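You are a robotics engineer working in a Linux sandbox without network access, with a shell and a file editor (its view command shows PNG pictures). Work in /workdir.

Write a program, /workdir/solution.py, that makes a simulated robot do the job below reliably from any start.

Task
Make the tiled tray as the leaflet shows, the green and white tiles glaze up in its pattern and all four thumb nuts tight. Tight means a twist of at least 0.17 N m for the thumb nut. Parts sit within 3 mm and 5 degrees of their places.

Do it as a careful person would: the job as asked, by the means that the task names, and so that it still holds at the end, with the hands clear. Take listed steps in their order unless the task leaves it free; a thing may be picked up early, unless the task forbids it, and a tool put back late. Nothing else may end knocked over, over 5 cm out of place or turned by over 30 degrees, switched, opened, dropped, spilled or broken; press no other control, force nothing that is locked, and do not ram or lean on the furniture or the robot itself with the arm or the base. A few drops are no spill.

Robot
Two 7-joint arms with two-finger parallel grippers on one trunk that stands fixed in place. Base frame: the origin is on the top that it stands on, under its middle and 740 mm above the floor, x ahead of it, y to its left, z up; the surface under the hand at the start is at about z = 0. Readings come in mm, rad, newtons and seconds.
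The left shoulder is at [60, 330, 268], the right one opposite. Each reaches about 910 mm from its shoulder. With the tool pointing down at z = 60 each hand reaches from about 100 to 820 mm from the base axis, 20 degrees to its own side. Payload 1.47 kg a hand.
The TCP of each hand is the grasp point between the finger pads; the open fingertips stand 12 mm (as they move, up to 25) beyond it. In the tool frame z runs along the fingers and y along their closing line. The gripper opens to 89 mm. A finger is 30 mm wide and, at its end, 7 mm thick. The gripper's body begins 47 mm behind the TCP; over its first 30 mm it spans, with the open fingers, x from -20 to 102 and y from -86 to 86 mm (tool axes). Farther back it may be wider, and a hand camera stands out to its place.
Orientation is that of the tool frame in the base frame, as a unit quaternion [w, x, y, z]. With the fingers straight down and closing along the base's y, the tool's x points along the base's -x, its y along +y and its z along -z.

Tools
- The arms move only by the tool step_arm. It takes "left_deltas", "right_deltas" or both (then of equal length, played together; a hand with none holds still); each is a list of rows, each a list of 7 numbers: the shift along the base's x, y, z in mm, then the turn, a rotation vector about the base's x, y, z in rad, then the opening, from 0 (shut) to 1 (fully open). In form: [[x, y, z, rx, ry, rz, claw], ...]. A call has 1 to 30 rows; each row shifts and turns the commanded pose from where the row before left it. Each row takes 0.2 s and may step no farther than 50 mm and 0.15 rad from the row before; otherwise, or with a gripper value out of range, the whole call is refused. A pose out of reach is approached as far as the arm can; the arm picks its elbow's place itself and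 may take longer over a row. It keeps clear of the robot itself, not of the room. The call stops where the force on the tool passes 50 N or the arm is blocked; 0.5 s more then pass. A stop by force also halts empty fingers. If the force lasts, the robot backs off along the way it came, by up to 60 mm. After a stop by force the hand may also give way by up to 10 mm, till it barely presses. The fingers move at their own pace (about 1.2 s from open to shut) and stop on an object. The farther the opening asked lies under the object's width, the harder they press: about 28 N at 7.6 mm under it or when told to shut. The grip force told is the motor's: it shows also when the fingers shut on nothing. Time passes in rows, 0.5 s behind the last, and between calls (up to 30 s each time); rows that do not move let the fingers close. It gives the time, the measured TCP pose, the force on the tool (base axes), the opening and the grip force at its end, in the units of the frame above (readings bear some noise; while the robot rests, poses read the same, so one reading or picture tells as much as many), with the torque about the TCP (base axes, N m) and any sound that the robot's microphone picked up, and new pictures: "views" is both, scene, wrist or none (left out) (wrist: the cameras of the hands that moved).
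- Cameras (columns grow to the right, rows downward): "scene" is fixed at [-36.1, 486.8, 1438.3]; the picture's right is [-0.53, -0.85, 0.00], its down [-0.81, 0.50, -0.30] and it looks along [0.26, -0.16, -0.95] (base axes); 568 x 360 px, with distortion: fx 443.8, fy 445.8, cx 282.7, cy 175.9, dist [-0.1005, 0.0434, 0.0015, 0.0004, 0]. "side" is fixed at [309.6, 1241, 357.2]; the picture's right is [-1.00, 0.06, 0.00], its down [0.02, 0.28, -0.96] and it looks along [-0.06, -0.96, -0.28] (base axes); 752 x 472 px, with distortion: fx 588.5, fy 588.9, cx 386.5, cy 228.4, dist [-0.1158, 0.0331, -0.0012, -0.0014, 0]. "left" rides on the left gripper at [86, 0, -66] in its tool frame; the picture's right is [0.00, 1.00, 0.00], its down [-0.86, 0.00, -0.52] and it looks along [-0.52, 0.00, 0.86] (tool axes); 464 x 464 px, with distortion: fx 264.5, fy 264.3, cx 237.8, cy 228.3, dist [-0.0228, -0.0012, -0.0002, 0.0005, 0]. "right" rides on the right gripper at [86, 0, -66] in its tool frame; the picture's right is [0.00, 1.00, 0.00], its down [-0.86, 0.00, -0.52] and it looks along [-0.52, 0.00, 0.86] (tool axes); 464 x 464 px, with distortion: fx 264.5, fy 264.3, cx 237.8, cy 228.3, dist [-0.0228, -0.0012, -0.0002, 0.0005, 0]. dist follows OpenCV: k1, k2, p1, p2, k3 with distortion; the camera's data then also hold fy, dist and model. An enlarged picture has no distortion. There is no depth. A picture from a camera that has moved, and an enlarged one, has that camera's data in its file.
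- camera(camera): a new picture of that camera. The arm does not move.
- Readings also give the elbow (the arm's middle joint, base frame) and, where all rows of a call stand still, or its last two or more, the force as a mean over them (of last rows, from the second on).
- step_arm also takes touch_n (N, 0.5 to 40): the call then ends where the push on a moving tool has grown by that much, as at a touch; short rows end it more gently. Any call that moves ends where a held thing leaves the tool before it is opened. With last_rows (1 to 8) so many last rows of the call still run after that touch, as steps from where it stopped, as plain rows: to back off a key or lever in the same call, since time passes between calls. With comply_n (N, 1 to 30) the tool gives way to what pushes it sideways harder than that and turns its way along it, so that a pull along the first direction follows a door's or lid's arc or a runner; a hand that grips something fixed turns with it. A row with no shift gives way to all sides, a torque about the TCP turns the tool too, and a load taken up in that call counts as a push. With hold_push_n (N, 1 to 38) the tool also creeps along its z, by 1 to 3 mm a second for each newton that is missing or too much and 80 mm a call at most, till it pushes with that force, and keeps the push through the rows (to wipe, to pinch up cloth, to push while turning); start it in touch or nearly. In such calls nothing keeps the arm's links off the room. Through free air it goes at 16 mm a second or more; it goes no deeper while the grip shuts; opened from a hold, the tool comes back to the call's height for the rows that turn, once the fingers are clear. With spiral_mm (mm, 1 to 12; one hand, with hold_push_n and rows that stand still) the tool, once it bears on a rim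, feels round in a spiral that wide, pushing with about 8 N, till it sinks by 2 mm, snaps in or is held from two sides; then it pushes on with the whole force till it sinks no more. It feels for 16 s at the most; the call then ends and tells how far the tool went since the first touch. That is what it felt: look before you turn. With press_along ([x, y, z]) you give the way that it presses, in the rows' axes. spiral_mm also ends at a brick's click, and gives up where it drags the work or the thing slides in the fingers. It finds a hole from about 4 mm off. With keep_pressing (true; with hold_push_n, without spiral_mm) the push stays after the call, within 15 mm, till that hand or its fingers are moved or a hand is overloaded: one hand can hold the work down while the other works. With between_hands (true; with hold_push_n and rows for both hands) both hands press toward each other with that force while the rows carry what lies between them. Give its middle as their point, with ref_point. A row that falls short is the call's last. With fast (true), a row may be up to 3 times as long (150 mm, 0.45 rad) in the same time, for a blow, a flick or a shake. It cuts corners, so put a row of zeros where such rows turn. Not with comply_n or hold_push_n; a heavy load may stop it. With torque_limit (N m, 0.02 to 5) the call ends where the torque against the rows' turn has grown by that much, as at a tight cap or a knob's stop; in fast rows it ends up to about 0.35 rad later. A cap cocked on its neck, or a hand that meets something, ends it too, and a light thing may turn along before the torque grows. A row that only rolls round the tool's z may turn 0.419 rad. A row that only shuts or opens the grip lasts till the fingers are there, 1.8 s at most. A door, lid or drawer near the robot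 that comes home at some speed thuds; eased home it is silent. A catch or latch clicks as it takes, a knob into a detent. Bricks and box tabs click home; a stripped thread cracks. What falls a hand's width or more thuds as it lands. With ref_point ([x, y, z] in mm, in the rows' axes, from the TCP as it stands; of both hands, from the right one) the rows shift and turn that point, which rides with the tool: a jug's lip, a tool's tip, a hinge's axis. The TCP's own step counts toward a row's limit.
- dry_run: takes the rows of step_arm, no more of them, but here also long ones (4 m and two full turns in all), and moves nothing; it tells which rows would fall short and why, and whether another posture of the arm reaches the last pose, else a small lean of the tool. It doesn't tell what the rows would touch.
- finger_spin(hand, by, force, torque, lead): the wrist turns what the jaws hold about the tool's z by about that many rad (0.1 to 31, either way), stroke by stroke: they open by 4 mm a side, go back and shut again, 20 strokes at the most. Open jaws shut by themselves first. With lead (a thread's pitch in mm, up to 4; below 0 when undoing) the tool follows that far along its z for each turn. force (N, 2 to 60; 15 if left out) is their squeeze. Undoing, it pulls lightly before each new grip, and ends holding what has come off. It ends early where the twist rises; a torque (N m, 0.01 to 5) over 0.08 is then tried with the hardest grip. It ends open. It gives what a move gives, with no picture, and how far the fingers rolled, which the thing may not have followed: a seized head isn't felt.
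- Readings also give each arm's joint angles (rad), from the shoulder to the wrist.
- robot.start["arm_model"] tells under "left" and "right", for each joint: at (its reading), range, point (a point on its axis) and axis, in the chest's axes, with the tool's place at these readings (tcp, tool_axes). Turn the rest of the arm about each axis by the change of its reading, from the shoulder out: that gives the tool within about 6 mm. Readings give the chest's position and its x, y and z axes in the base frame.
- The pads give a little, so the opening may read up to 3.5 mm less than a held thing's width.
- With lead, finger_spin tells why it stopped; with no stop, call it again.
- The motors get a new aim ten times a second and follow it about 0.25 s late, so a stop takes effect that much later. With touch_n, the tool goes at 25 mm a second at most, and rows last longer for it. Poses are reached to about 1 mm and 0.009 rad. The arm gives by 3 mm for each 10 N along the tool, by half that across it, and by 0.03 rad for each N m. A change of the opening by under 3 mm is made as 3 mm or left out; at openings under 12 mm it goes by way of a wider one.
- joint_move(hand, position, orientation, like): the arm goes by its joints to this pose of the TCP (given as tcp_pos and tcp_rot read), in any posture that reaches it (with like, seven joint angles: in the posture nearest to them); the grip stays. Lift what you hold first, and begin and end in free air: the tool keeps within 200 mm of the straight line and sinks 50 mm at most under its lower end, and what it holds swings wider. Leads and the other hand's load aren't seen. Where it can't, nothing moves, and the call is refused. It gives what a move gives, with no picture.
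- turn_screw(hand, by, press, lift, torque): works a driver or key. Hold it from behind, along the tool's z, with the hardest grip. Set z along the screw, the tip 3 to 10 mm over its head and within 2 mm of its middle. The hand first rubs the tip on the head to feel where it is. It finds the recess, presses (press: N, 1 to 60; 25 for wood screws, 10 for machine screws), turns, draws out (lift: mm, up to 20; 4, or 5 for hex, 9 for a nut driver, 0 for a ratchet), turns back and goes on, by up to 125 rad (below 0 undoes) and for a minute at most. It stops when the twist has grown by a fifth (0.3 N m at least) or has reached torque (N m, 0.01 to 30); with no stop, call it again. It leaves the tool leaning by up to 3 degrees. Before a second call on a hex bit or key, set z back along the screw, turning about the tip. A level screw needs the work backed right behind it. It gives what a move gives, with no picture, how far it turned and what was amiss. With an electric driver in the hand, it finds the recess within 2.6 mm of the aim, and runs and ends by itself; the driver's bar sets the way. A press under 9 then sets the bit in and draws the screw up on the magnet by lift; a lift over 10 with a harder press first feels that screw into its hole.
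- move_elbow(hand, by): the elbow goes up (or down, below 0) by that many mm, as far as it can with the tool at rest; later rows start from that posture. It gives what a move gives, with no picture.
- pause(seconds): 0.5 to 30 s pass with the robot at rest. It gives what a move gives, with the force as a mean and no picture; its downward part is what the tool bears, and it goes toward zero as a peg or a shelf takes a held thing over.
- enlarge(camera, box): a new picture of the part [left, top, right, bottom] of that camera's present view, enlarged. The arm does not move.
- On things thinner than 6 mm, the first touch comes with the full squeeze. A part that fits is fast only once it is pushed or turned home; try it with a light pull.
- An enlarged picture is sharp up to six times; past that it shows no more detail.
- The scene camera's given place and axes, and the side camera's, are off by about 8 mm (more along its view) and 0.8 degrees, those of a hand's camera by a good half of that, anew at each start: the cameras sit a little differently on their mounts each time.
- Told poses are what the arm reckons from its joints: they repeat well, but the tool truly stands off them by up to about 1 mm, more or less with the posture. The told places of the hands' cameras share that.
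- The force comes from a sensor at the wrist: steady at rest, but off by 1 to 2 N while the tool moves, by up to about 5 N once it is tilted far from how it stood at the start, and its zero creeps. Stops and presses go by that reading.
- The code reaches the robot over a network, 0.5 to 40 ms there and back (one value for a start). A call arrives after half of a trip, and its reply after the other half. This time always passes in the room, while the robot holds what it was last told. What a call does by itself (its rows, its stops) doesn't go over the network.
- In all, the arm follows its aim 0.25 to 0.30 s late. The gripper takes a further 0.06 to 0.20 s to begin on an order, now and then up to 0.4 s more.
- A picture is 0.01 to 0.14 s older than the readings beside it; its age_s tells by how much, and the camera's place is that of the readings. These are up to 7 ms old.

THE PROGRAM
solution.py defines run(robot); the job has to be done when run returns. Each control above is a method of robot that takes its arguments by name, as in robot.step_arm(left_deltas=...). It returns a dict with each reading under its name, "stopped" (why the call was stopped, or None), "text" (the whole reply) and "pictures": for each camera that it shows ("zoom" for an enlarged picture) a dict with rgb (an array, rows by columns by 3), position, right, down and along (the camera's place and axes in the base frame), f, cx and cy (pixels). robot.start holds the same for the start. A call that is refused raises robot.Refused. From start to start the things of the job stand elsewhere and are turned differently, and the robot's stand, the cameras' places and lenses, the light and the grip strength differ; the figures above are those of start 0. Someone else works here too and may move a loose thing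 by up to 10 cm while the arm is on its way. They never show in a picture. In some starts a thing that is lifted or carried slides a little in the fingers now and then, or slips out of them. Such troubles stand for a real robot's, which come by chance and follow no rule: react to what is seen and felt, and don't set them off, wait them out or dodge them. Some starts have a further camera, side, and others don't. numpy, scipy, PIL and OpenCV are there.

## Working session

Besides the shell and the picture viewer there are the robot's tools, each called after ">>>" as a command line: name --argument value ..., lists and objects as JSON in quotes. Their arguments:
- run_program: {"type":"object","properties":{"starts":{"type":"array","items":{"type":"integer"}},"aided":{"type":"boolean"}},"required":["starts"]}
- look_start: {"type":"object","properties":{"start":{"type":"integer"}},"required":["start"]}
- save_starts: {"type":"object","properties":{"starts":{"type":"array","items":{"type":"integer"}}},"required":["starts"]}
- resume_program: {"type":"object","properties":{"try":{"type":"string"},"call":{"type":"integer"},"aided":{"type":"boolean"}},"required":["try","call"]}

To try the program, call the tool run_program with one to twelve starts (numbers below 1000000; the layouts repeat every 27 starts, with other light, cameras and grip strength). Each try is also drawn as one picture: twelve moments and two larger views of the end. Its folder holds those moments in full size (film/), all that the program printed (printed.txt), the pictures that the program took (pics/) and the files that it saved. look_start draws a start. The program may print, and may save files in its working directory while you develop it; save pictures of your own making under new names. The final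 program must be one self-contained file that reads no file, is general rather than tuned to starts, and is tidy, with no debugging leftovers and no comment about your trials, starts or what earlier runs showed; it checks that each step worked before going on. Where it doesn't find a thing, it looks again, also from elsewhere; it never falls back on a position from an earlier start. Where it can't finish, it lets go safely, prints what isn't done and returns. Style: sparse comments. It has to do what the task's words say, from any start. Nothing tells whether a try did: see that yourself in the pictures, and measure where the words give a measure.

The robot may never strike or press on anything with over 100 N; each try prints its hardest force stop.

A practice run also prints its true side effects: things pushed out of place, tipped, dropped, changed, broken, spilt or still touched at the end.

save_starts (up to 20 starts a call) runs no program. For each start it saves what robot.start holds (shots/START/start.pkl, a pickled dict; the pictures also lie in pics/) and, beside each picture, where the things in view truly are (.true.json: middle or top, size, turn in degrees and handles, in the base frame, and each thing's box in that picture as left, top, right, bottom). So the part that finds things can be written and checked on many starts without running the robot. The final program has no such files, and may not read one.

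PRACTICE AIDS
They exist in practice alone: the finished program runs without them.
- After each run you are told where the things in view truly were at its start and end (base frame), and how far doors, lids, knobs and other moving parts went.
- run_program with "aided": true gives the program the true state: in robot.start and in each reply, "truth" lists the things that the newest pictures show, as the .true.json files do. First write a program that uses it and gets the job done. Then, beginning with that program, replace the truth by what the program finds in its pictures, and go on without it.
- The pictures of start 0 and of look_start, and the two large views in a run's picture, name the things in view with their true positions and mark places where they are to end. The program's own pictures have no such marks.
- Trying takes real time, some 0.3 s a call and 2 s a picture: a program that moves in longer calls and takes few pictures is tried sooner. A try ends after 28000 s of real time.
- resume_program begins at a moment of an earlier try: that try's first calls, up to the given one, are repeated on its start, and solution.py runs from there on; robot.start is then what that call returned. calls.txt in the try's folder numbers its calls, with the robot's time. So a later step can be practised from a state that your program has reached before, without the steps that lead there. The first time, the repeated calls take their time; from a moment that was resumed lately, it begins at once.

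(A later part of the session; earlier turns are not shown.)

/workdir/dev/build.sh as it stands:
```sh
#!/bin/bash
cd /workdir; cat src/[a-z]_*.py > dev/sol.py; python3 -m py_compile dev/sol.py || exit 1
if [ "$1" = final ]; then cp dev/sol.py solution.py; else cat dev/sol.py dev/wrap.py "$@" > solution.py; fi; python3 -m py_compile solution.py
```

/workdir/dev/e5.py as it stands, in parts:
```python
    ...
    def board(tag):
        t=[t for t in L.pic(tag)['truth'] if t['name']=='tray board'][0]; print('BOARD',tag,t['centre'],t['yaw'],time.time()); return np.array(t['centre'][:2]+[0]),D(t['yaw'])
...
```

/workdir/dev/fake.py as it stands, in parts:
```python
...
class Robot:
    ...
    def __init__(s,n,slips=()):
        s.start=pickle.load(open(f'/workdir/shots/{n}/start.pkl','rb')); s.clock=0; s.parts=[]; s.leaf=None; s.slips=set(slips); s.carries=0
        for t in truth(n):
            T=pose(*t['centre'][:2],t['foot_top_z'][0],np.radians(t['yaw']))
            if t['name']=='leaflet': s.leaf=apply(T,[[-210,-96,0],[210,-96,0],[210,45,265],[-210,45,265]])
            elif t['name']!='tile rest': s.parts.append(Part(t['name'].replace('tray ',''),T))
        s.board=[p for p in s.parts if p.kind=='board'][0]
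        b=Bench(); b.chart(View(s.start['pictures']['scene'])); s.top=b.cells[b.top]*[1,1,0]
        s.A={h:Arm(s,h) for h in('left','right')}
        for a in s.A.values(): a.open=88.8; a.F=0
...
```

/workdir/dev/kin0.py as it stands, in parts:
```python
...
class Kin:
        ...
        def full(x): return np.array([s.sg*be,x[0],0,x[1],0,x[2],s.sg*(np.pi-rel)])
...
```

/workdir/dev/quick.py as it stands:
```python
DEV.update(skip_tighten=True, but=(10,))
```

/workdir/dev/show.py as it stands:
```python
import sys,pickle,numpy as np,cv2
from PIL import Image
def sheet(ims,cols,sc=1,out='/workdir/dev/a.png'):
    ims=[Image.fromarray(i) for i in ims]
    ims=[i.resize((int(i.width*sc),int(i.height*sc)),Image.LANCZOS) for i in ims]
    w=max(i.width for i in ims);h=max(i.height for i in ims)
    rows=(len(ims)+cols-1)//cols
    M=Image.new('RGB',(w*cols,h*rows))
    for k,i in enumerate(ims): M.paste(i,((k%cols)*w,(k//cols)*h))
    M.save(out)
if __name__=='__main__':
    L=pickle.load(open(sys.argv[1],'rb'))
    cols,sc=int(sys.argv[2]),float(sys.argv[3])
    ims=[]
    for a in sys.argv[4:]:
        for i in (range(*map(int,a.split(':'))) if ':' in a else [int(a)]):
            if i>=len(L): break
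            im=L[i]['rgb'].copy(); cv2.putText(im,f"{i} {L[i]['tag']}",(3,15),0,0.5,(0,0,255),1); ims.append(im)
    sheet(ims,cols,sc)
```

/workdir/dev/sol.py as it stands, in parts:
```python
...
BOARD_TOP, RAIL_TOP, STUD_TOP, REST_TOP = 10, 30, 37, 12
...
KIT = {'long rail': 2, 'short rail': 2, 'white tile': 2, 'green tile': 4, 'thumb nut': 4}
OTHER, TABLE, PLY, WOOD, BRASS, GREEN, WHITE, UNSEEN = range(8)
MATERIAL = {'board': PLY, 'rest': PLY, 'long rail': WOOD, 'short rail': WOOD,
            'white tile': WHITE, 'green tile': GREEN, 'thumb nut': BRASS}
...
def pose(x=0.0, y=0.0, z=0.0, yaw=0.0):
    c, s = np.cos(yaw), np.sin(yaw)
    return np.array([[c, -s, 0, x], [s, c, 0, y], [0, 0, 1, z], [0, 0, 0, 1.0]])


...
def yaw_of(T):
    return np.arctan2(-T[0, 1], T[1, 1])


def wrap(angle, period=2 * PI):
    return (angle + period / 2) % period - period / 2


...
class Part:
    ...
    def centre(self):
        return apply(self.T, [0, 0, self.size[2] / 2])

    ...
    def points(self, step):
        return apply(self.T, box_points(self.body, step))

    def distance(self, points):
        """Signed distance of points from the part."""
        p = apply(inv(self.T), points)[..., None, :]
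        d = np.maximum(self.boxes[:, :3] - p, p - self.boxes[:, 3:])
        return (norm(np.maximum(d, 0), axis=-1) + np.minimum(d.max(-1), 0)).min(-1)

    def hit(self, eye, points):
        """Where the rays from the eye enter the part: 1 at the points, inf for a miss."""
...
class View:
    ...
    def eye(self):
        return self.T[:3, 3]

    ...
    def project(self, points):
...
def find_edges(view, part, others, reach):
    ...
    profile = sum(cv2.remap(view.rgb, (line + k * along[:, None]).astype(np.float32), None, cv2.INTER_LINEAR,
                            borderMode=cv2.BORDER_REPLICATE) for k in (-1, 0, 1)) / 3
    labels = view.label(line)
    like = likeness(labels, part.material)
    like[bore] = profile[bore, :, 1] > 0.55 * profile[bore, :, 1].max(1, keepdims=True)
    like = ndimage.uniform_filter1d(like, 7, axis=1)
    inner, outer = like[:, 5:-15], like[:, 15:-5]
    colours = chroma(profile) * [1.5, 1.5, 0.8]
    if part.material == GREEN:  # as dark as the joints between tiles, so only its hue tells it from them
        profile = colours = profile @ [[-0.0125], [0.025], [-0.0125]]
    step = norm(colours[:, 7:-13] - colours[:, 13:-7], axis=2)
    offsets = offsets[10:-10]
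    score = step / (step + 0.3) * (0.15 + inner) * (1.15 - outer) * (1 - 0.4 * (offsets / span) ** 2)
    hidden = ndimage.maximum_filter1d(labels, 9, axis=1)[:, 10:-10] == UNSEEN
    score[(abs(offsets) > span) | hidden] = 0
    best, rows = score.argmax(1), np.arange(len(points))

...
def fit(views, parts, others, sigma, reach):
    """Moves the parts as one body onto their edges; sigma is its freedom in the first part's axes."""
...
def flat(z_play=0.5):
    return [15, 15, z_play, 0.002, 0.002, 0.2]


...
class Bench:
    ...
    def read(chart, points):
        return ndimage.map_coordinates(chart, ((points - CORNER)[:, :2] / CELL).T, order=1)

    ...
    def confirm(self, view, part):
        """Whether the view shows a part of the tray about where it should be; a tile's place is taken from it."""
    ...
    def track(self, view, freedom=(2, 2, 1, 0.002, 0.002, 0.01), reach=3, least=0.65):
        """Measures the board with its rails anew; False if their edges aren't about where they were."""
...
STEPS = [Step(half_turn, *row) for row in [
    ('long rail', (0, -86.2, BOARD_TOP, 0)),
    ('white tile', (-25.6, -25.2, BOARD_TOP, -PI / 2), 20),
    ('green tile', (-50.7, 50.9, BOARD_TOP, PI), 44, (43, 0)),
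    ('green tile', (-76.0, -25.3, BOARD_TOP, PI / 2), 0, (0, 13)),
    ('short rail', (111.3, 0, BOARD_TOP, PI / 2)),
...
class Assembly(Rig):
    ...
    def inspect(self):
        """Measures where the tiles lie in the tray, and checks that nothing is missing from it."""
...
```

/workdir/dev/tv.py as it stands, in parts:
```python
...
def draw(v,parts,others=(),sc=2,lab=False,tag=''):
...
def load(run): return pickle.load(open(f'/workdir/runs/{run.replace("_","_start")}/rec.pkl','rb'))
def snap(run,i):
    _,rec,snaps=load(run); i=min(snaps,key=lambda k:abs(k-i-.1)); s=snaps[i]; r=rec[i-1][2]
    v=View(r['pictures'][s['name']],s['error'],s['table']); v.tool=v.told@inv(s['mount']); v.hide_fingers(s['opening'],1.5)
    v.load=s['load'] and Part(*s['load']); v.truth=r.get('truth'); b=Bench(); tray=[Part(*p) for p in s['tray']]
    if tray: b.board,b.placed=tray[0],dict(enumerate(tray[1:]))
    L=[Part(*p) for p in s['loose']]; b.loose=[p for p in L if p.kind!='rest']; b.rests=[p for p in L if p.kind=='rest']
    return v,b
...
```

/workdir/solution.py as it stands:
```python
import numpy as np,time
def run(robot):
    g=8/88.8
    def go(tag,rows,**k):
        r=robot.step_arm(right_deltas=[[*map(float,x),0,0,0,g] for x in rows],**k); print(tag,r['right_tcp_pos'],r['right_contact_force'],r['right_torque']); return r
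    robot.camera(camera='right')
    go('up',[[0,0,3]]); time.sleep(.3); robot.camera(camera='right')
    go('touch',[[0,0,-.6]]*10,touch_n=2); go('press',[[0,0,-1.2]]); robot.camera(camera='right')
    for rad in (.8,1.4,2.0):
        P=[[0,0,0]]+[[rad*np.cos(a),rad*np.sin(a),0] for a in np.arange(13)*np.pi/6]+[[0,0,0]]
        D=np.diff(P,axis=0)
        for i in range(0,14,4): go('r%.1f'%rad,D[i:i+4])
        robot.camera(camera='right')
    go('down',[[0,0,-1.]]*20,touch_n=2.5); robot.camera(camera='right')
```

View /workdir/dev/a.png

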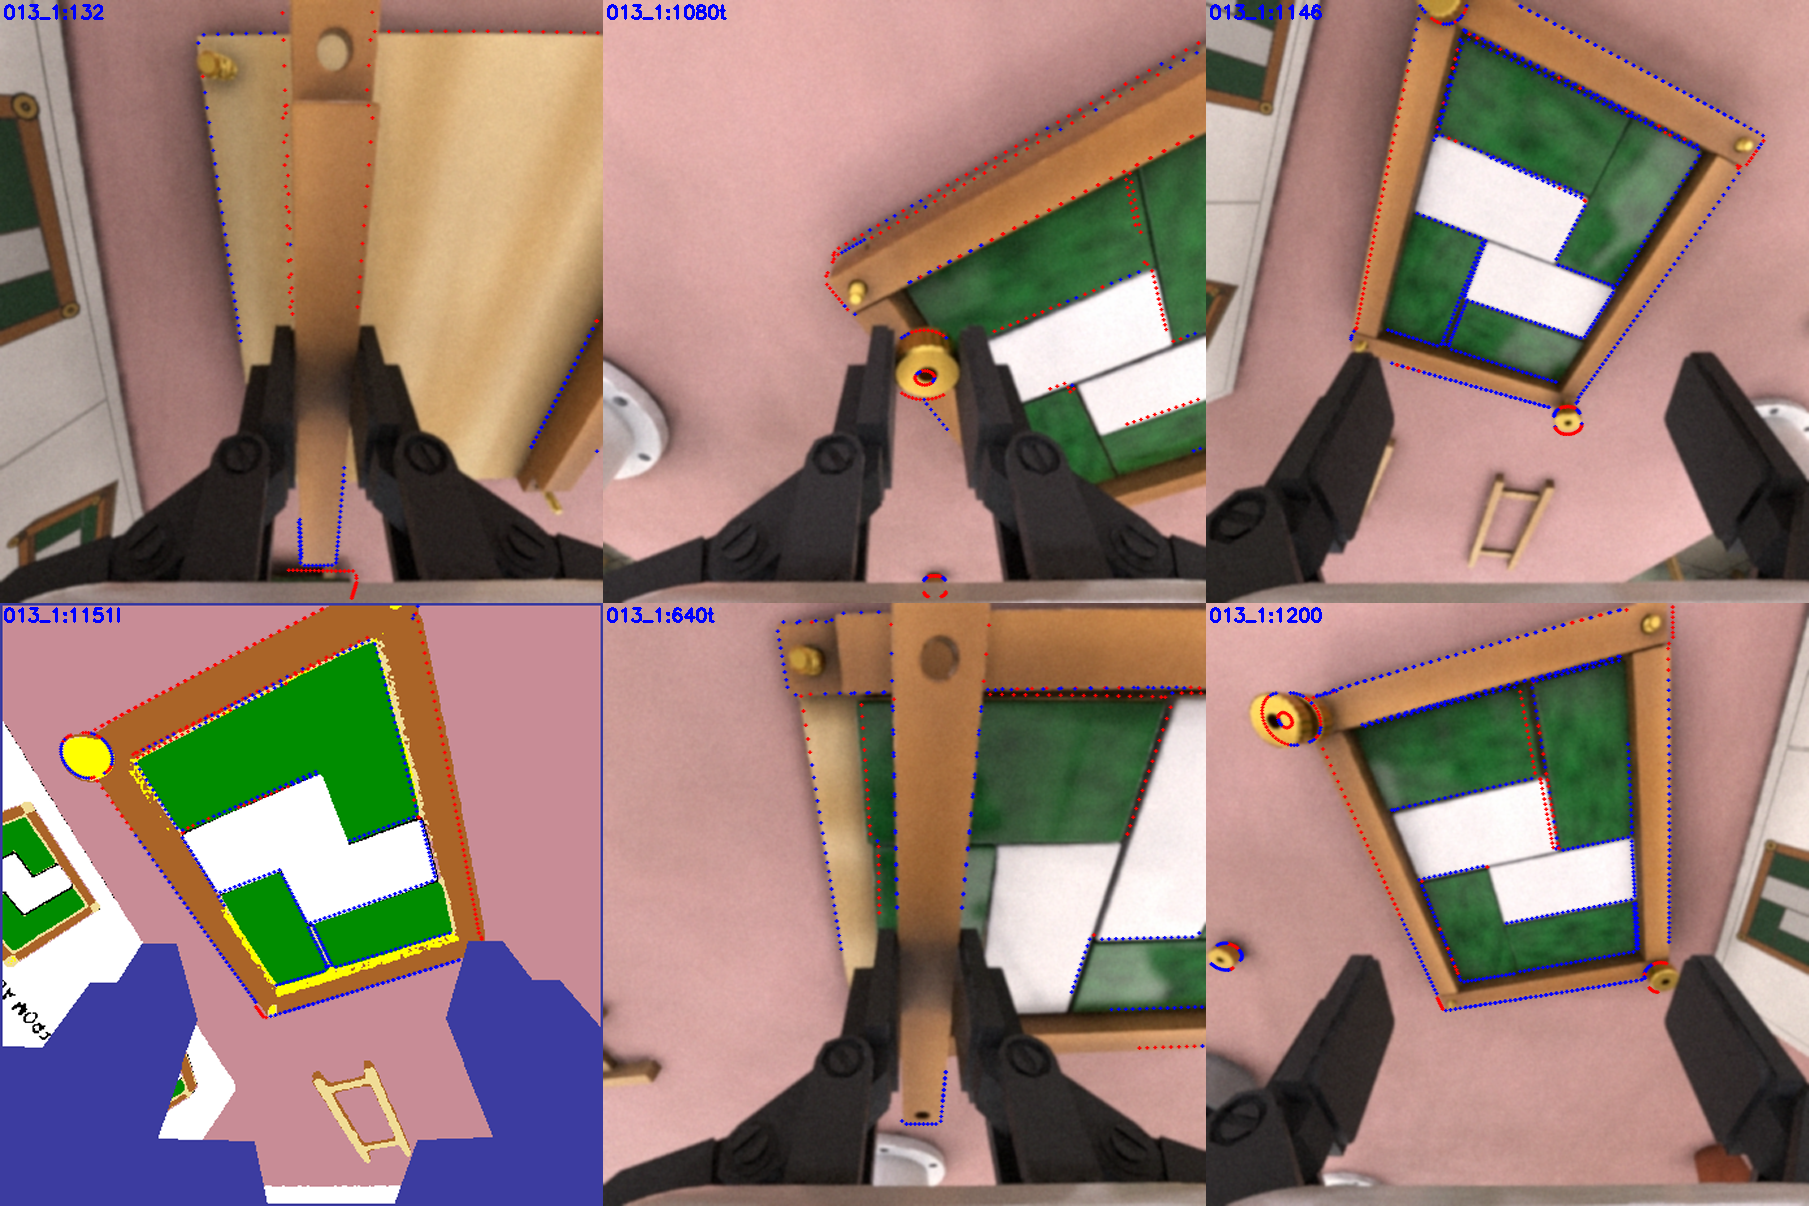

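```bash
cd /workdir && dev/build.sh dev/quick.py && grep -n "move_aside\|pick\|MISHAP\|STOP" runs/013_start13/out.txt | cut -c1-150 | head -30; grep " go " runs/013_start*/out.txt | awk '{for(i=1;i<=NF;i++) if($i=="max") print $(i+1)}' | sort -n | awk '{a[NR]=$1} END{print NR, a[int(NR*.5)], a[int(NR*.8)], a[int(NR*.9)], a[int(NR*.97)], a[NR]}'; grep -B3 "did not get" runs/013_start1/out.txt | cut -c1-200
```

```text
56:  55   99   move_aside lr(198.0,-352.6,0.1|87.8) [[L G(-25 t0 g36)]]
57:  55   99    pick L lr(198.0,-352.6,0.1|87.8) G(83 t14 g36) 0
69:  70  124   pick L lr(140.1,-51.5,0.0|87.9) G(-25 t0 g36) 0
92:  92  155   pick R lr(241.8,-454.5,0.1|88.4) G(-25 t0 g36) 0
111: 111  189   pick L wt(429.5,160.8,9.7|2.0) G(20 t0 g67) 3.14
147: 143  249   pick R wt(228.6,247.7,8.9|3.6) G(-20 t0 g67) 3.14
173: 167  291   pick L gt(425.1,245.0,10.1|2.0) G(44 t0 g67) 3.14
229: 214  373   pick R gt(430.9,78.1,10.5|-177.8) G(44 t0 g67) 0
264: 245  422   pick R gt(239.0,81.4,6.3|3.7) G(0 t0 g67) 3.14
267: 251  433    STOP step_arm stopped in row 3 (right hand): the held thing left the tool; the commanded pose is now the measured one
268: 251  433    MISHAP the part slipped out of the fingers
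286: 257  444   pick L gt(233.2,167.3,8.7|3.5) G(0 t0 g67) 3.14
339: 298  508   pick R gt(238.2,79.6,8.7|3.9) G(0 t0 g67) 3.14
392: 337  569   move_aside sr(513.7,-536.0,-0.2|89.3) [[R G(0 t0 g36)]]
393: 337  569    pick R sr(513.7,-536.0,-0.2|89.3) G(-6 t14 g36) 3.14
402: 350  591   pick R sr(588.9,-502.0,0.0|-90.7) G(0 t0 g36) 0
429: 397  654   MISHAP the short rail does not go into its place
447: 406  668   pick R sr(438.9,-410.3,0.0|-166.1) G(0 t0 g36) 0
474: 453  732   MISHAP the short rail does not go into its place
494: 463  749   pick R sr(379.4,-499.3,0.0|-166.0) G(0 t0 g36) 0
523: 511  814   MISHAP the short rail does not go into its place
541: 520  828   pick R sr(318.7,-440.1,0.0|-166.2) G(0 t0 g36) 0
568: 567  894   MISHAP the short rail does not go into its place
588: 577  910   move_aside sr(318.2,-559.4,0.0|-136.3) [[L G(0 t0 g36)]]
589: 577  910    pick R sr(318.2,-559.4,0.0|-136.3) G(0 t0 g36) 0
599: 594  943   pick L sr(318.3,190.9,0.0|-76.1) G(0 t0 g36) 3.14
627: 643 1018   MISHAP the short rail does not go into its place
647: 653 1040   pick L sr(558.6,188.8,0.0|-107.2) G(0 t0 g36) 0
677: 703 1117   MISHAP the short rail does not go into its place
696: 713 1132   pick L sr(198.8,-200.5,0.0|102.2) G(0 t0 g36) 0
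858 0.10 0.24 0.53 1.38 4.84
1443 2390   go R (404.0,249.3,170.0|145.2) r674 roll-1.6 rows20 risk 0.12 max 0.12 q3 -2.65
1443 2390   go L (77.7,579.2,330.0|-19.6) r250 roll1.3 rows13 risk 0.02 max 0.02 q3 0.60
1445 2398   KEY right hand out of reach, approached as far as the arm can row 10 (row 10: joint 1 at its end (1 is at the shoulder); short by 16.0 mm and 0.07 rad)
1445 2398   MISHAP the right hand did not get to its aim
--
1574 2629   go L (308.6,544.0,300.0|-177.1) r328 roll-0.7 rows5 risk 0.00 max 0.04 q3 0.02
1576 2632   go R (561.3,37.7,300.0|1.7) r622 roll2.5 rows7 risk 0.22 max 0.22 q3 -2.35
1577 2636   KEY right hand out of reach, approached as far as the arm can row 7 (row 7: joint 1 at its end (1 is at the shoulder); short by 30.0 mm and 0.087 rad)
1577 2636   MISHAP the right hand did not get to its aim
```

```bash
cd /workdir/dev && python3 -c "
from tv import *
for run in ('013_1','013_13','013_4'):
  _,rec,snaps=load(run)
  for h in ('left','right'):
    q=[(i,n,r[h+'_joint angles']) for i,(n,k,r) in enumerate(rec) if isinstance(r,dict) and h+'_joint angles' in r]
    Q=np.array([x[2] for x in q]); d=np.diff(Q[:,2]); me=np.array([x[1]=='move_elbow' for x in q[1:]])
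    print(run,h,'n elbow',me.sum(),'sum d elbow %.2f other %.2f'%(d[me].sum(),d[~me].sum()),'q3',Q[::len(Q)//14,2].round(1),'max q5 %.2f'%abs(Q[:,4]).max())
_,rec,_=load('013_1'); print(_ and 0, [ (k,v) for k,v in rec[60][2].items() if k not in('pictures','truth','text')][:30])
print(load('013_1')[0]['arm_model']['right']['range'])
"
```

```text
013_1 left n elbow 87 sum d elbow 0.62 other -0.53 q3 [-0.   0.6 -0.1  0.2  0.4 -0.4 -0.2 -0.   0.1 -0.1 -0.2  0.6  0.1 -0.4  0.1] max q5 0.72
013_1 right n elbow 87 sum d elbow -2.31 other 0.48 q3 [ 0.2 -0.5 -0.5 -0.5 -0.5 -0.4 -0.4 -0.4 -0.4 -0.4 -0.4 -0.6 -0.3 -2.6 -2.1] max q5 1.26
013_13 left n elbow 34 sum d elbow -1.77 other 1.22 q3 [ 0.5  0.7 -0.3 -0.1 -0.1 -0.  -0.  -0.  -0.  -0.  -0.1 -0.4 -0.1 -0.5  0.3] max q5 0.98
013_13 right n elbow 34 sum d elbow -1.15 other 1.76 q3 [-1.2  0.2  0.1 -0.3 -0.   0.1 -0.1  0.   0.1  0.1 -0.5 -0.6 -0.6 -0.6 -0.6] max q5 0.60
013_4 left n elbow 68 sum d elbow -0.29 other 0.45 q3 [ 0.1 -0.   0.1  0.1  0.3  0.2 -0.  -0.4  0.3 -0.3 -0.6 -0.4 -0.4  0.1  0.4] max q5 0.53
013_4 right n elbow 68 sum d elbow 0.11 other -0.29 q3 [ 0.2 -0.2 -0.5 -0.1 -0.1 -0.1 -0.1 -0.1 -0.1  0.5  0.4 -0.3  0.7 -0.1 -0.1] max q5 0.35
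0 [('stopped', None), ('clock', 111.2), ('left_tcp_pos', [596.5, 515.1, 298.6]), ('left_tcp_rot', [0.0, -0.591, 0.807, 0.001]), ('left_contact_force', [0.1, -0.2, 0.2]), ('left_mean force', [0.17, -0.14, 0.21]), ('left_torque', [0.03, 0.01, 0.01]), ('left_opening', 88.7), ('left_grasp_force', 0.1), ('left_joint angles', [-0.105, 0.326, -0.283, 1.433, 0.089, 1.396, -2.269]), ('left_elbow', [199.2, 359.0, 528.9]), ('right_tcp_pos', [307.0, 129.9, 32.0]), ('right_tcp_rot', [0.0, 0.898, 0.441, 0.0]), ('right_contact_force', [-0.3, 0.5, 0.3]), ('right_mean force', [-0.13, 0.58, -0.02]), ('right_torque', [-0.02, 0.04, 0.01]), ('right_opening', 21.7), ('right_grasp_force', 24.7), ('right_joint angles', [1.243, 0.471, -0.171, 2.032, 0.129, 0.648, 0.075]), ('right_elbow', [125.9, -162.9, 505.8]), ("right joints allow a turn about the tool's z of", [3.491, -3.84]), ('chest position', [0.0, -0.2, 268.0]), ('chest axes', [[1.0, 0.0, 0.0], [0.0, 1.0, 0.0], [0.0, 0.0, 1.0]])]
[[-3.05433, 3.05433], [-2.02458, 2.05949], [-3.05433, 3.05433], [-0.05236, 3.15905], [-3.05433, 3.05433], [-1.65806, 3.10669], [-3.05433, 3.05433]]
```

```bash
cd /workdir/dev && cat > t5.py <<'E'
from tv import *
import sol,re,inspect
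src=inspect.getsource(sol.find_edges)
def patch(g):
    s=src.replace("    if part.material == GREEN:","    profile = 255*(profile/255)**%f\n    if part.material == GREEN:"%g)
    exec(s,sol.__dict__)
for run in ('013_1','013_13','013_4'):
    snaps=load(run)[2]; V=[snap(run,i)[0] for i in sorted(snaps)[11:75:2]]; N=[snaps[i]['name'] for i in sorted(snaps)[11:75:2]]
    for g in (1,1.6,2.2):
        patch(g); R={}
        for v,n in zip(V,N):
            for t in v.truth:
                k=t['name'].replace('tray ','')
                if k in KIT and t['foot_top_z'][0] in(0,12) and not v.load:
                    p=Part(k,pose(*t['centre'][:2],t['foot_top_z'][0],np.radians(t['yaw'])))
                    if norm(p.centre[:2]-v.eye[:2])>v.eye[2]: continue
                    z=p.T[2,3]; r=fit([v],[p],[],[30,30,30,.002,.002,.2],3)
                    if r.support>.7 and r.share>.9: R.setdefault((n[0],k[0]),[]).append((p.T[2,3]-z)/(v.eye[2]-20)*100)
        print(run,g,' '.join('%s%s n%d %.1f±%.1f%%'%(*k,len(x),np.mean(x),np.std(x)) for k,x in sorted(R.items())))
E
python3 t5.py
```

```text
013_1 1 lg n3 -1.3±0.2% ll n4 0.1±0.2% ls n4 -0.6±0.5% lt n9 -4.6±3.3% lw n1 0.4±0.0% rs n1 -2.9±0.0% rt n3 -4.8±4.9%
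013_1 1.6 lg n3 -0.8±0.2% ll n4 -0.0±0.3% ls n4 -0.7±0.5% lt n9 -5.9±4.2% lw n1 0.1±0.0% rs n1 -3.2±0.0% rt n3 -5.1±5.2%
013_1 2.2 lg n2 -0.4±0.4% ll n2 0.2±0.3% ls n4 -1.4±1.4% lt n9 -6.8±5.0% lw n1 -0.1±0.0% rs n1 -3.3±0.0% rt n3 -5.6±5.4%
013_13 1 lg n2 -1.4±1.0% ll n1 0.0±0.0% lt n1 -3.5±0.0% lw n1 -1.2±0.0% rg n1 -0.8±0.0% rl n1 0.5±0.0% rs n2 -2.1±0.6% rt n16 -2.8±5.2%
013_13 1.6 lg n2 -1.5±1.4% ll n1 -0.0±0.0% lt n1 -4.7±0.0% lw n1 -1.9±0.0% rg n1 -0.7±0.0% rl n1 0.6±0.0% rs n2 -1.9±0.5% rt n15 -2.6±7.3%
013_13 2.2 lg n2 -1.5±1.7% ll n1 -0.1±0.0% lt n1 -5.6±0.0% lw n1 -2.5±0.0% rg n1 -0.7±0.0% rl n1 0.7±0.0% rs n2 -1.8±0.5% rt n16 -2.9±8.6%
013_4 1 lg n7 -1.7±0.4% ll n2 0.3±0.1% lt n9 -3.9±5.0% lw n1 -0.3±0.0% rl n1 -0.2±0.0% rt n1 -1.0±0.0%
013_4 1.6 lg n3 -0.9±0.4% ll n2 -0.1±0.2% lt n9 -3.9±6.5% rl n1 -0.4±0.0% rt n1 -0.8±0.0%
013_4 2.2 lg n2 -1.1±0.4% ll n2 -0.5±0.5% lt n9 -4.7±7.2% rl n1 -0.5±0.0% rt n1 -0.9±0.0%
```

```bash
cd /workdir/dev && python3 -c "
from tv import *
_,rec,snaps=load('013_1')
for i in list(range(302,317))+list(range(71,76)):
    n,k,r=rec[i]
    if n=='step_arm':
        h='left' if 'left_deltas' in k else 'right'; d=np.array(k[h+'_deltas']); print(i+1,len(d),d[:,:6].sum(0)*[1,1,1,1000,1000,1000],r[h+'_tcp_pos'],r[h+'_tcp_rot'],r[h+'_contact_force'],(r['stopped'] or '')[-70:])
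    elif n=='camera': print([t['centre'] for t in r['truth'] if 'white' in t['name']])
"
```

```text
[[411.0, 639.0, 17.0], [362.0, 282.0, 15.0]]
304 3 [ -47.08   20.11 -100.68    0.      0.      0.68] [363.2, 283.7, 69.2] [0.001, 0.997, 0.082, 0.0] [0.3, 0.1, -0.1] 
305 2 [  0.     0.   -18.92   0.     0.     0.  ] [364.0, 284.0, 49.9] [0.0, 0.997, 0.081, 0.0] [0.3, 0.0, 0.2] 
306 15 [  0.   0. -10.   0.   0.   0.] [364.2, 283.9, 44.4] [0.0, 0.997, 0.081, 0.0] [0.7, 0.3, 1.5] ommanded pose now lies on the row's line, as far along as the tool got
307 1 [ 0.   0.  -1.2  0.   0.   0. ] [364.4, 283.9, 44.4] [0.0, 0.997, 0.081, 0.0] [0.2, 0.1, 2.8] 
308 1 [-2.03 -1.33  0.    0.    0.    0.  ] [362.7, 281.8, 44.4] [0.0, 0.997, 0.081, 0.001] [1.8, 0.8, 2.4] 
309 3 [ 0.   0.  39.2  0.   0.   0. ] [362.2, 282.3, 82.5] [0.0, 0.997, 0.081, 0.001] [0.5, 0.0, 0.2] 
310 3 [ 48.88 -18.04  87.6    0.     0.     0.  ] [411.0, 263.9, 170.2] [0.002, 0.997, 0.082, -0.001] [0.3, 0.1, -0.1] 
[[411.0, 639.0, 17.0], [361.0, 281.0, 15.0]]
312 3 [ -50.89   17.35 -100.68    0.      0.      0.54] [359.2, 281.6, 69.0] [0.0, 0.997, 0.08, 0.0] [0.4, 0.1, -0.1] 
313 2 [ -0.     0.   -18.92   0.     0.     0.  ] [359.8, 281.7, 50.2] [0.0, 0.997, 0.08, 0.0] [0.4, 0.1, 0.2] 
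314 15 [  0.   0. -10.   0.   0.   0.] [359.7, 281.4, 44.5] [0.0, 0.997, 0.08, 0.0] [0.2, 0.0, 0.2] ommanded pose now lies on the row's line, as far along as the tool got
315 1 [ 0.   0.  -1.2  0.   0.   0. ] [360.0, 281.3, 44.4] [0.0, 0.997, 0.08, 0.0] [-0.3, 0.0, 2.7] 
316 1 [2.15 0.77 0.   0.   0.   0.  ] [361.8, 281.9, 44.5] [0.0, 0.997, 0.08, 0.0] [-1.3, -0.9, 3.5] 
317 3 [ 0.   0.  39.1  0.   0.   0. ] [361.7, 282.4, 82.2] [0.0, 0.997, 0.08, 0.0] [0.1, -0.1, 0.0] 
72 15 [  0.   0. -10.   0.   0.   0.] [401.4, 310.3, 22.6] [0.002, 0.778, -0.629, -0.001] [0.0, -0.1, 1.1] ommanded pose now lies on the row's line, as far along as the tool got
73 1 [ 0.   0.  -2.5  0.   0.   0. ] [401.9, 310.3, 22.3] [0.001, 0.778, -0.629, 0.0] [-0.6, 0.6, 5.0] 
74 30 [-28.12 -84.38   0.     0.     0.     0.  ] [374.7, 227.0, 22.5] [0.0, 0.778, -0.629, 0.0] [1.3, 3.1, 5.7] 
75 2 [-1.88 -5.62  0.    0.    0.    0.  ] [372.7, 221.5, 22.3] [0.0, 0.778, -0.629, 0.0] [1.2, 2.9, 5.2] 
76 4 [ 0.    0.   49.22  0.    0.    0.  ] [371.9, 220.9, 69.7] [0.002, 0.777, -0.629, 0.0] [0.4, -0.2, 0.2] 
```

```bash
cd /workdir/dev && cat > t6.py <<'E'
from tv import *
ims=[]
for run,i in (('013_1',303),('013_1',311),('013_4',290)):
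    v,b=snap(run,i); b.track(v)
    for p in b.placed.values():
        if 'tile' in p.kind:
            print(b.confirm(v,p),p.centre,[t['centre'] for t in v.truth if 'white' in t['name']])
            im=draw(v,[p],b.parts,sc=4); c=(v.project(p.centre)*4).astype(int); ims.append(im[max(c[1]-300,0):c[1]+300,max(c[0]-250,0):c[0]+250])
sheet(ims,3)
E
python3 t6.py; cat show.py
```

```text
True [362.17 282.38  14.5 ] [[411.0, 639.0, 17.0], [362.0, 282.0, 15.0]]
True [358.13 280.37  14.5 ] [[411.0, 639.0, 17.0], [361.0, 281.0, 15.0]]
True [330.27 200.31  14.5 ] [[330.0, 199.0, 15.0], [256.0, 583.0, 17.0]]
import sys,pickle,numpy as np,cv2
from PIL import Image
def sheet(ims,cols,sc=1,out='/workdir/dev/a.png'):
    ims=[Image.fromarray(i) for i in ims]
    ims=[i.resize((int(i.width*sc),int(i.height*sc)),Image.LANCZOS) for i in ims]
    w=max(i.width for i in ims);h=max(i.height for i in ims)
    rows=(len(ims)+cols-1)//cols
    M=Image.new('RGB',(w*cols,h*rows))
    for k,i in enumerate(ims): M.paste(i,((k%cols)*w,(k//cols)*h))
    M.save(out)
if __name__=='__main__':
    L=pickle.load(open(sys.argv[1],'rb'))
    cols,sc=int(sys.argv[2]),float(sys.argv[3])
    ims=[]
    for a in sys.argv[4:]:
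        for i in (range(*map(int,a.split(':'))) if ':' in a else [int(a)]):
            if i>=len(L): break
            im=L[i]['rgb'].copy(); cv2.putText(im,f"{i} {L[i]['tag']}",(3,15),0,0.5,(0,0,255),1); ims.append(im)
    sheet(ims,cols,sc)
```

View /workdir/dev/a.png

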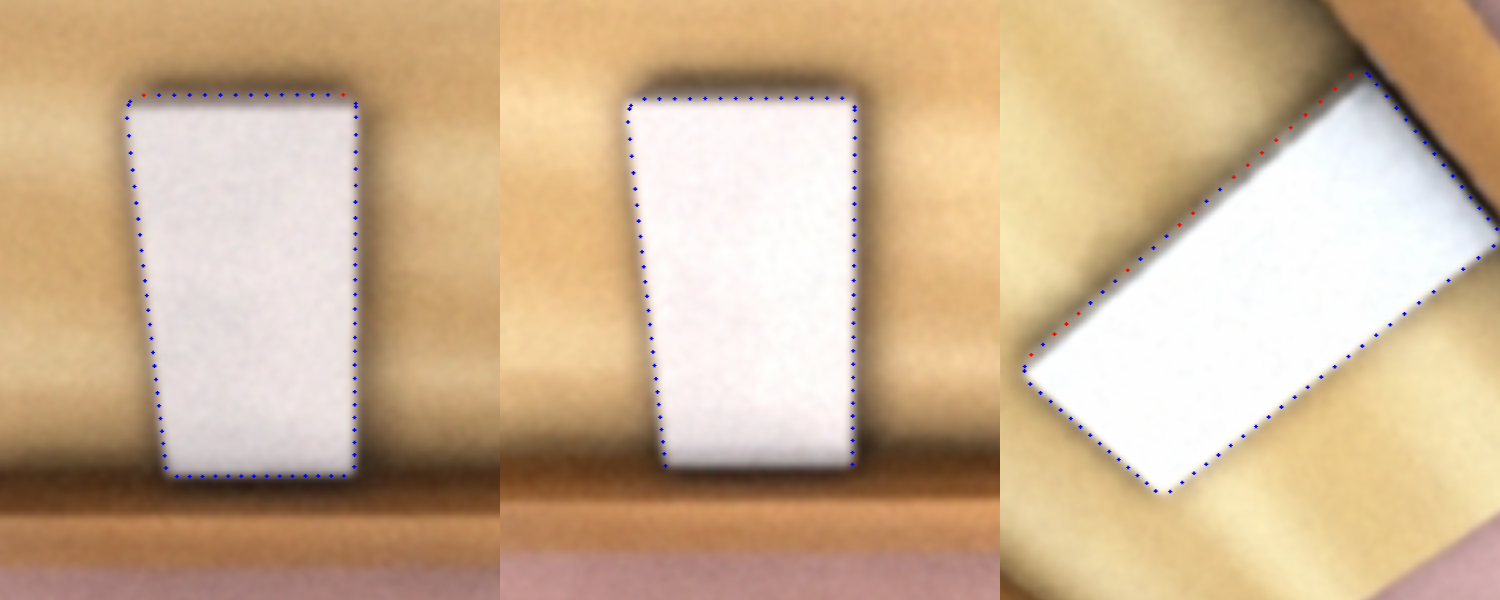

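```bash
cd /workdir && cp -r src /tmp/src_013 && cat > dev/ed.py <<'E'
import re
class Ed:
    def __init__(s,f): s.f=f if '/' in f else __import__('glob').glob(f'/workdir/src/{f}_*.py')[0]; s.t=open(s.f).read()
    def r(s,a,b):
        assert s.t.count(a)==1,(s.f,s.t.count(a),a); s.t=s.t.replace(a,b); return s
    def d(s,name,new=''):
        """replace a def or class by name"""
        m=list(re.finditer(r'^( *)(?:@.*\n *)?(?:def|class) %s\b.*\n(?:(?:\1 +.*)?\n)*?(?=\n*(?:\Z| {0,4}\S))'%name,s.t,re.M))
        assert len(m)==1,(name,len(m)); a=m[0].start(); ind=len(m[0].group(1)); L=s.t[a:].split('\n'); i=2 if L[0].strip().startswith('@') else 1
        while i<len(L) and (not L[i].strip() or len(L[i])-len(L[i].lstrip())>ind): i+=1
        j=i
        while not L[j-1].strip(): j-=1
        s.t=s.t[:a]+(new.strip('\n')+'\n'+'\n'.join(L[j:]) if new else '\n'.join(L[i:])); return s
    def w(s): open(s.f,'w').write(s.t if s.t.endswith('\n') else s.t+'\n')
E
cat > /tmp/e1.py <<'E'
import sys; sys.path.insert(0,'/workdir/dev')
from ed import Ed
e=Ed('a')
e.r("    'rest': [(-35, -36, 0, 35, 36, REST_TOP)],\n","")
e.r("(-15, y, z - 17, 15, y + 7, z), (-16, y, z - 42, 16, y + 13, z - 17)","(-15, y, z - 8, 15, y + 7, z), (-16, y, z - 42, 16, y + 13, z - 8)")
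e.r("""        else:
            for box, a in itertools.product(self.body, range(3)):
                ends, b, c = {-1: box[:3] + r, 1: box[3:] - r}, (a + 1) % 3, (a + 2) % 3
                n = int(5 + (box[a + 3] - box[a]) / 5)
                for sb, sc in itertools.product((-1, 1), repeat=2):
                    if (sb * (eye[b] - ends[sb][b]) > 0) != (sc * (eye[c] - ends[sc][c]) > 0):
                        edge = np.zeros((n, 9))
                        edge[:, a] = np.linspace(ends[-1][a] + 1.5, ends[1][a] - 1.5, n)
                        edge[:, [b, c, 3 + a, 6 + b, 6 + c]] = ends[sb][b], ends[sc][c], 1, sb, sc
""","""        else:
            for box, (a, b, c) in itertools.product(self.body, ((0, 1, 2), (1, 0, 2), (2, 0, 1))):
                ends, n = {-1: box[:3] + r, 1: box[3:] - r}, int(5 + (box[a + 3] - box[a]) / 5)
                for sb, sc in itertools.product((-1, 1), repeat=2):
                    faces_b, faces_c = sb * (eye[b] - ends[sb][b]) > 0, sc * (eye[c] - ends[sc][c]) > 0
                    if (faces_c and c == 2) if self.is_tile else faces_b != faces_c:
                        edge = np.zeros((n, 9))
                        edge[:, a] = np.linspace(ends[-1][a] + 1.5, ends[1][a] - 1.5, n)
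                        edge[:, [b, c, 3 + a, 6 + b, 6 + c]] = ends[sb][b], ends[sc][c], 1, sb, sc * (not faces_c)
""")
e.r('''"""Points of the silhouette in the part's frame, with tangents and outward normals."""''','''"""Points of the silhouette (of a tile, of its glaze) in the part's frame, with tangents and normals."""''')
e.r("        self.material = MATERIAL[kind]\n","        self.material, self.is_tile = MATERIAL[kind], 'tile' in kind\n")
e.r("""    real = np.isinf(part.hit(view.eye, beside)) | (part.material == BRASS)
    for other in others:
        if other is not part and other.kind != 'rest':
            depth = other.hit(view.eye, beside)
            visible &= depth > (1.25 if other.material == part.material else 0.997)
""","""    outermost = np.isinf(part.hit(view.eye, beside)) | (part.material == BRASS)
    real = outermost | part.is_tile
    for other in others:
        if other is not part:
            visible &= other.hit(view.eye, 2 * points - beside) > 0.997
            if other.material == part.material:
                visible &= (other.hit(view.eye, beside) > 1.25) & (other.distance(points) > 4.5)
""")
e.r("weights = np.where(points[:, 2] > part.centre[2], 1.0, 0.4)","weights = np.where(points[:, 2] > part.centre[2], 1.0, 0.4) * np.where(outermost[keep], 1.0, 0.25)")
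e.r("support = min([good[g].mean() for g in groups if g.sum() > 3], default=0.0)",
"weights = np.concatenate([e.weights for e in edges])\n    support = min([np.average(good[g], weights=weights[g]) for g in groups if g.sum() > 3], default=0.0)")
e.r("        if other is not part and other.kind != 'rest':\n            seen","        if other is not part:\n            seen")
e.r("if any(p.kind != 'rest' and p.distance","if any(p.distance")
e.r("flat(6 if 'tile' in part.kind else 0.5)","flat(6 if part.is_tile else 0.5)")
e.w()
E
python3 /tmp/e1.py && dev/build.sh && cd dev && sed -i "s/L=\[Part(\*p) for p in s\['loose'\]\]; .*/b.loose=[Part(*p) for p in s['loose'] if p[0]!='rest']/" tv.py && sed -i 's/for g in (1,1.6,2.2)/for g in (1,)/; s/11:75:2/11:110/g' t5.py && python3 t5.py && cat > t7.py <<'E'
from tv import *
# tile and tray accuracy in inspect views, rails snapped
for run in sys.argv[1:]:
    snaps=load(run)[2]; B=[];Tl={}; nf=0
    for i in sorted(snaps)[:260]:
        s=snaps[i]
        if s['load'] or len(s['tray'])<4: continue
        v,b=snap(run,i)
        if abs(v.tool[2,3]-170)>3: continue
        for p in b.placed.values():
            if 'rail' in p.kind: p.T=min([b.board.T@s.place for s in STEPS if s.kind==p.kind],key=lambda T:norm(T[:3,3]-p.centre))
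        if not b.track(v): nf+=1; continue
        def err(p):
            t=min([t for t in v.truth if t['name'].endswith(p.kind)],key=lambda t:norm(t['centre']-p.centre)); return np.r_[(p.centre-t['centre'])[:2],wrap(np.degrees(yaw_of(p.T))-t['yaw'],180)]
        B.append(err(b.board))
        for p in b.placed.values():
            if p.is_tile: Tl.setdefault(p.kind,[]).append(np.r_[err(p),i] if b.confirm(v,p) else np.full(4,np.nan))
    print(run,len(B),nf,'board',np.mean(B,0),np.std(B,0),abs(np.array(B)).max(0))
    for k,x in Tl.items(): x=np.array(x); print('  ',k,len(x),np.isnan(x[:,0]).sum(),np.nanmean(x,0)[:3],np.nanstd(x,0)[:3],x[np.nanargmax(norm(x[:,:2],axis=1))])
E
python3 t7.py 013_1 013_13 013_4
```

```text
013_1 1 lg n12 -0.6±0.3% ll n7 0.1±0.2% ls n7 -1.1±0.7% lt n16 -4.5±3.6% lw n4 1.0±0.4% rs n1 -2.9±0.0% rt n3 -4.8±4.9%
013_13 1 lg n9 -0.3±0.4% ll n1 0.0±0.0% lt n2 -2.8±0.7% lw n5 0.5±0.4% rg n3 -0.3±0.1% rl n2 0.3±0.3% rs n9 -0.4±1.0% rt n30 -2.5±4.8% rw n1 0.4±0.0%
013_4 1 lg n15 -0.8±0.3% ll n5 0.3±0.1% ls n3 -0.6±0.6% lt n37 -3.7±4.1% lw n4 0.3±0.2% rl n2 0.1±0.3% rt n6 -8.3±3.7%
013_1 94 0 board [ 0.51  0.25 -0.24] [0.69 0.38 0.4 ] [1.74 1.29 0.95]
   white tile 185 1 [0.01 0.18 0.04] [0.64 0.78 0.21] [   0.35    1.9    -0.33 1060.  ]
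   green tile 319 0 [ 0.15  0.26 -0.15] [0.78 0.6  0.43] [   2.59   -0.56    0.23 1217.  ]
013_13 25 0 board [-0.22  0.09 -0.37] [0.43 0.41 0.27] [1.16 1.14 0.75]
   white tile 47 0 [ 0.06 -0.04 -0.19] [0.36 0.65 0.43] [ -0.83  -1.29  -0.59 463.  ]
   green tile 59 0 [ 0.04 -0.01 -0.36] [0.63 0.56 0.34] [  1.41   0.73  -0.29 653.  ]
013_4 14 0 board [ 0.63  0.45 -0.23] [0.24 0.15 0.03] [1.04 0.7  0.29]
   white tile 14 0 [ 0.43  0.54 -0.5 ] [0.27 0.37 0.05] [  0.4    1.16  -0.5  604.  ]
```

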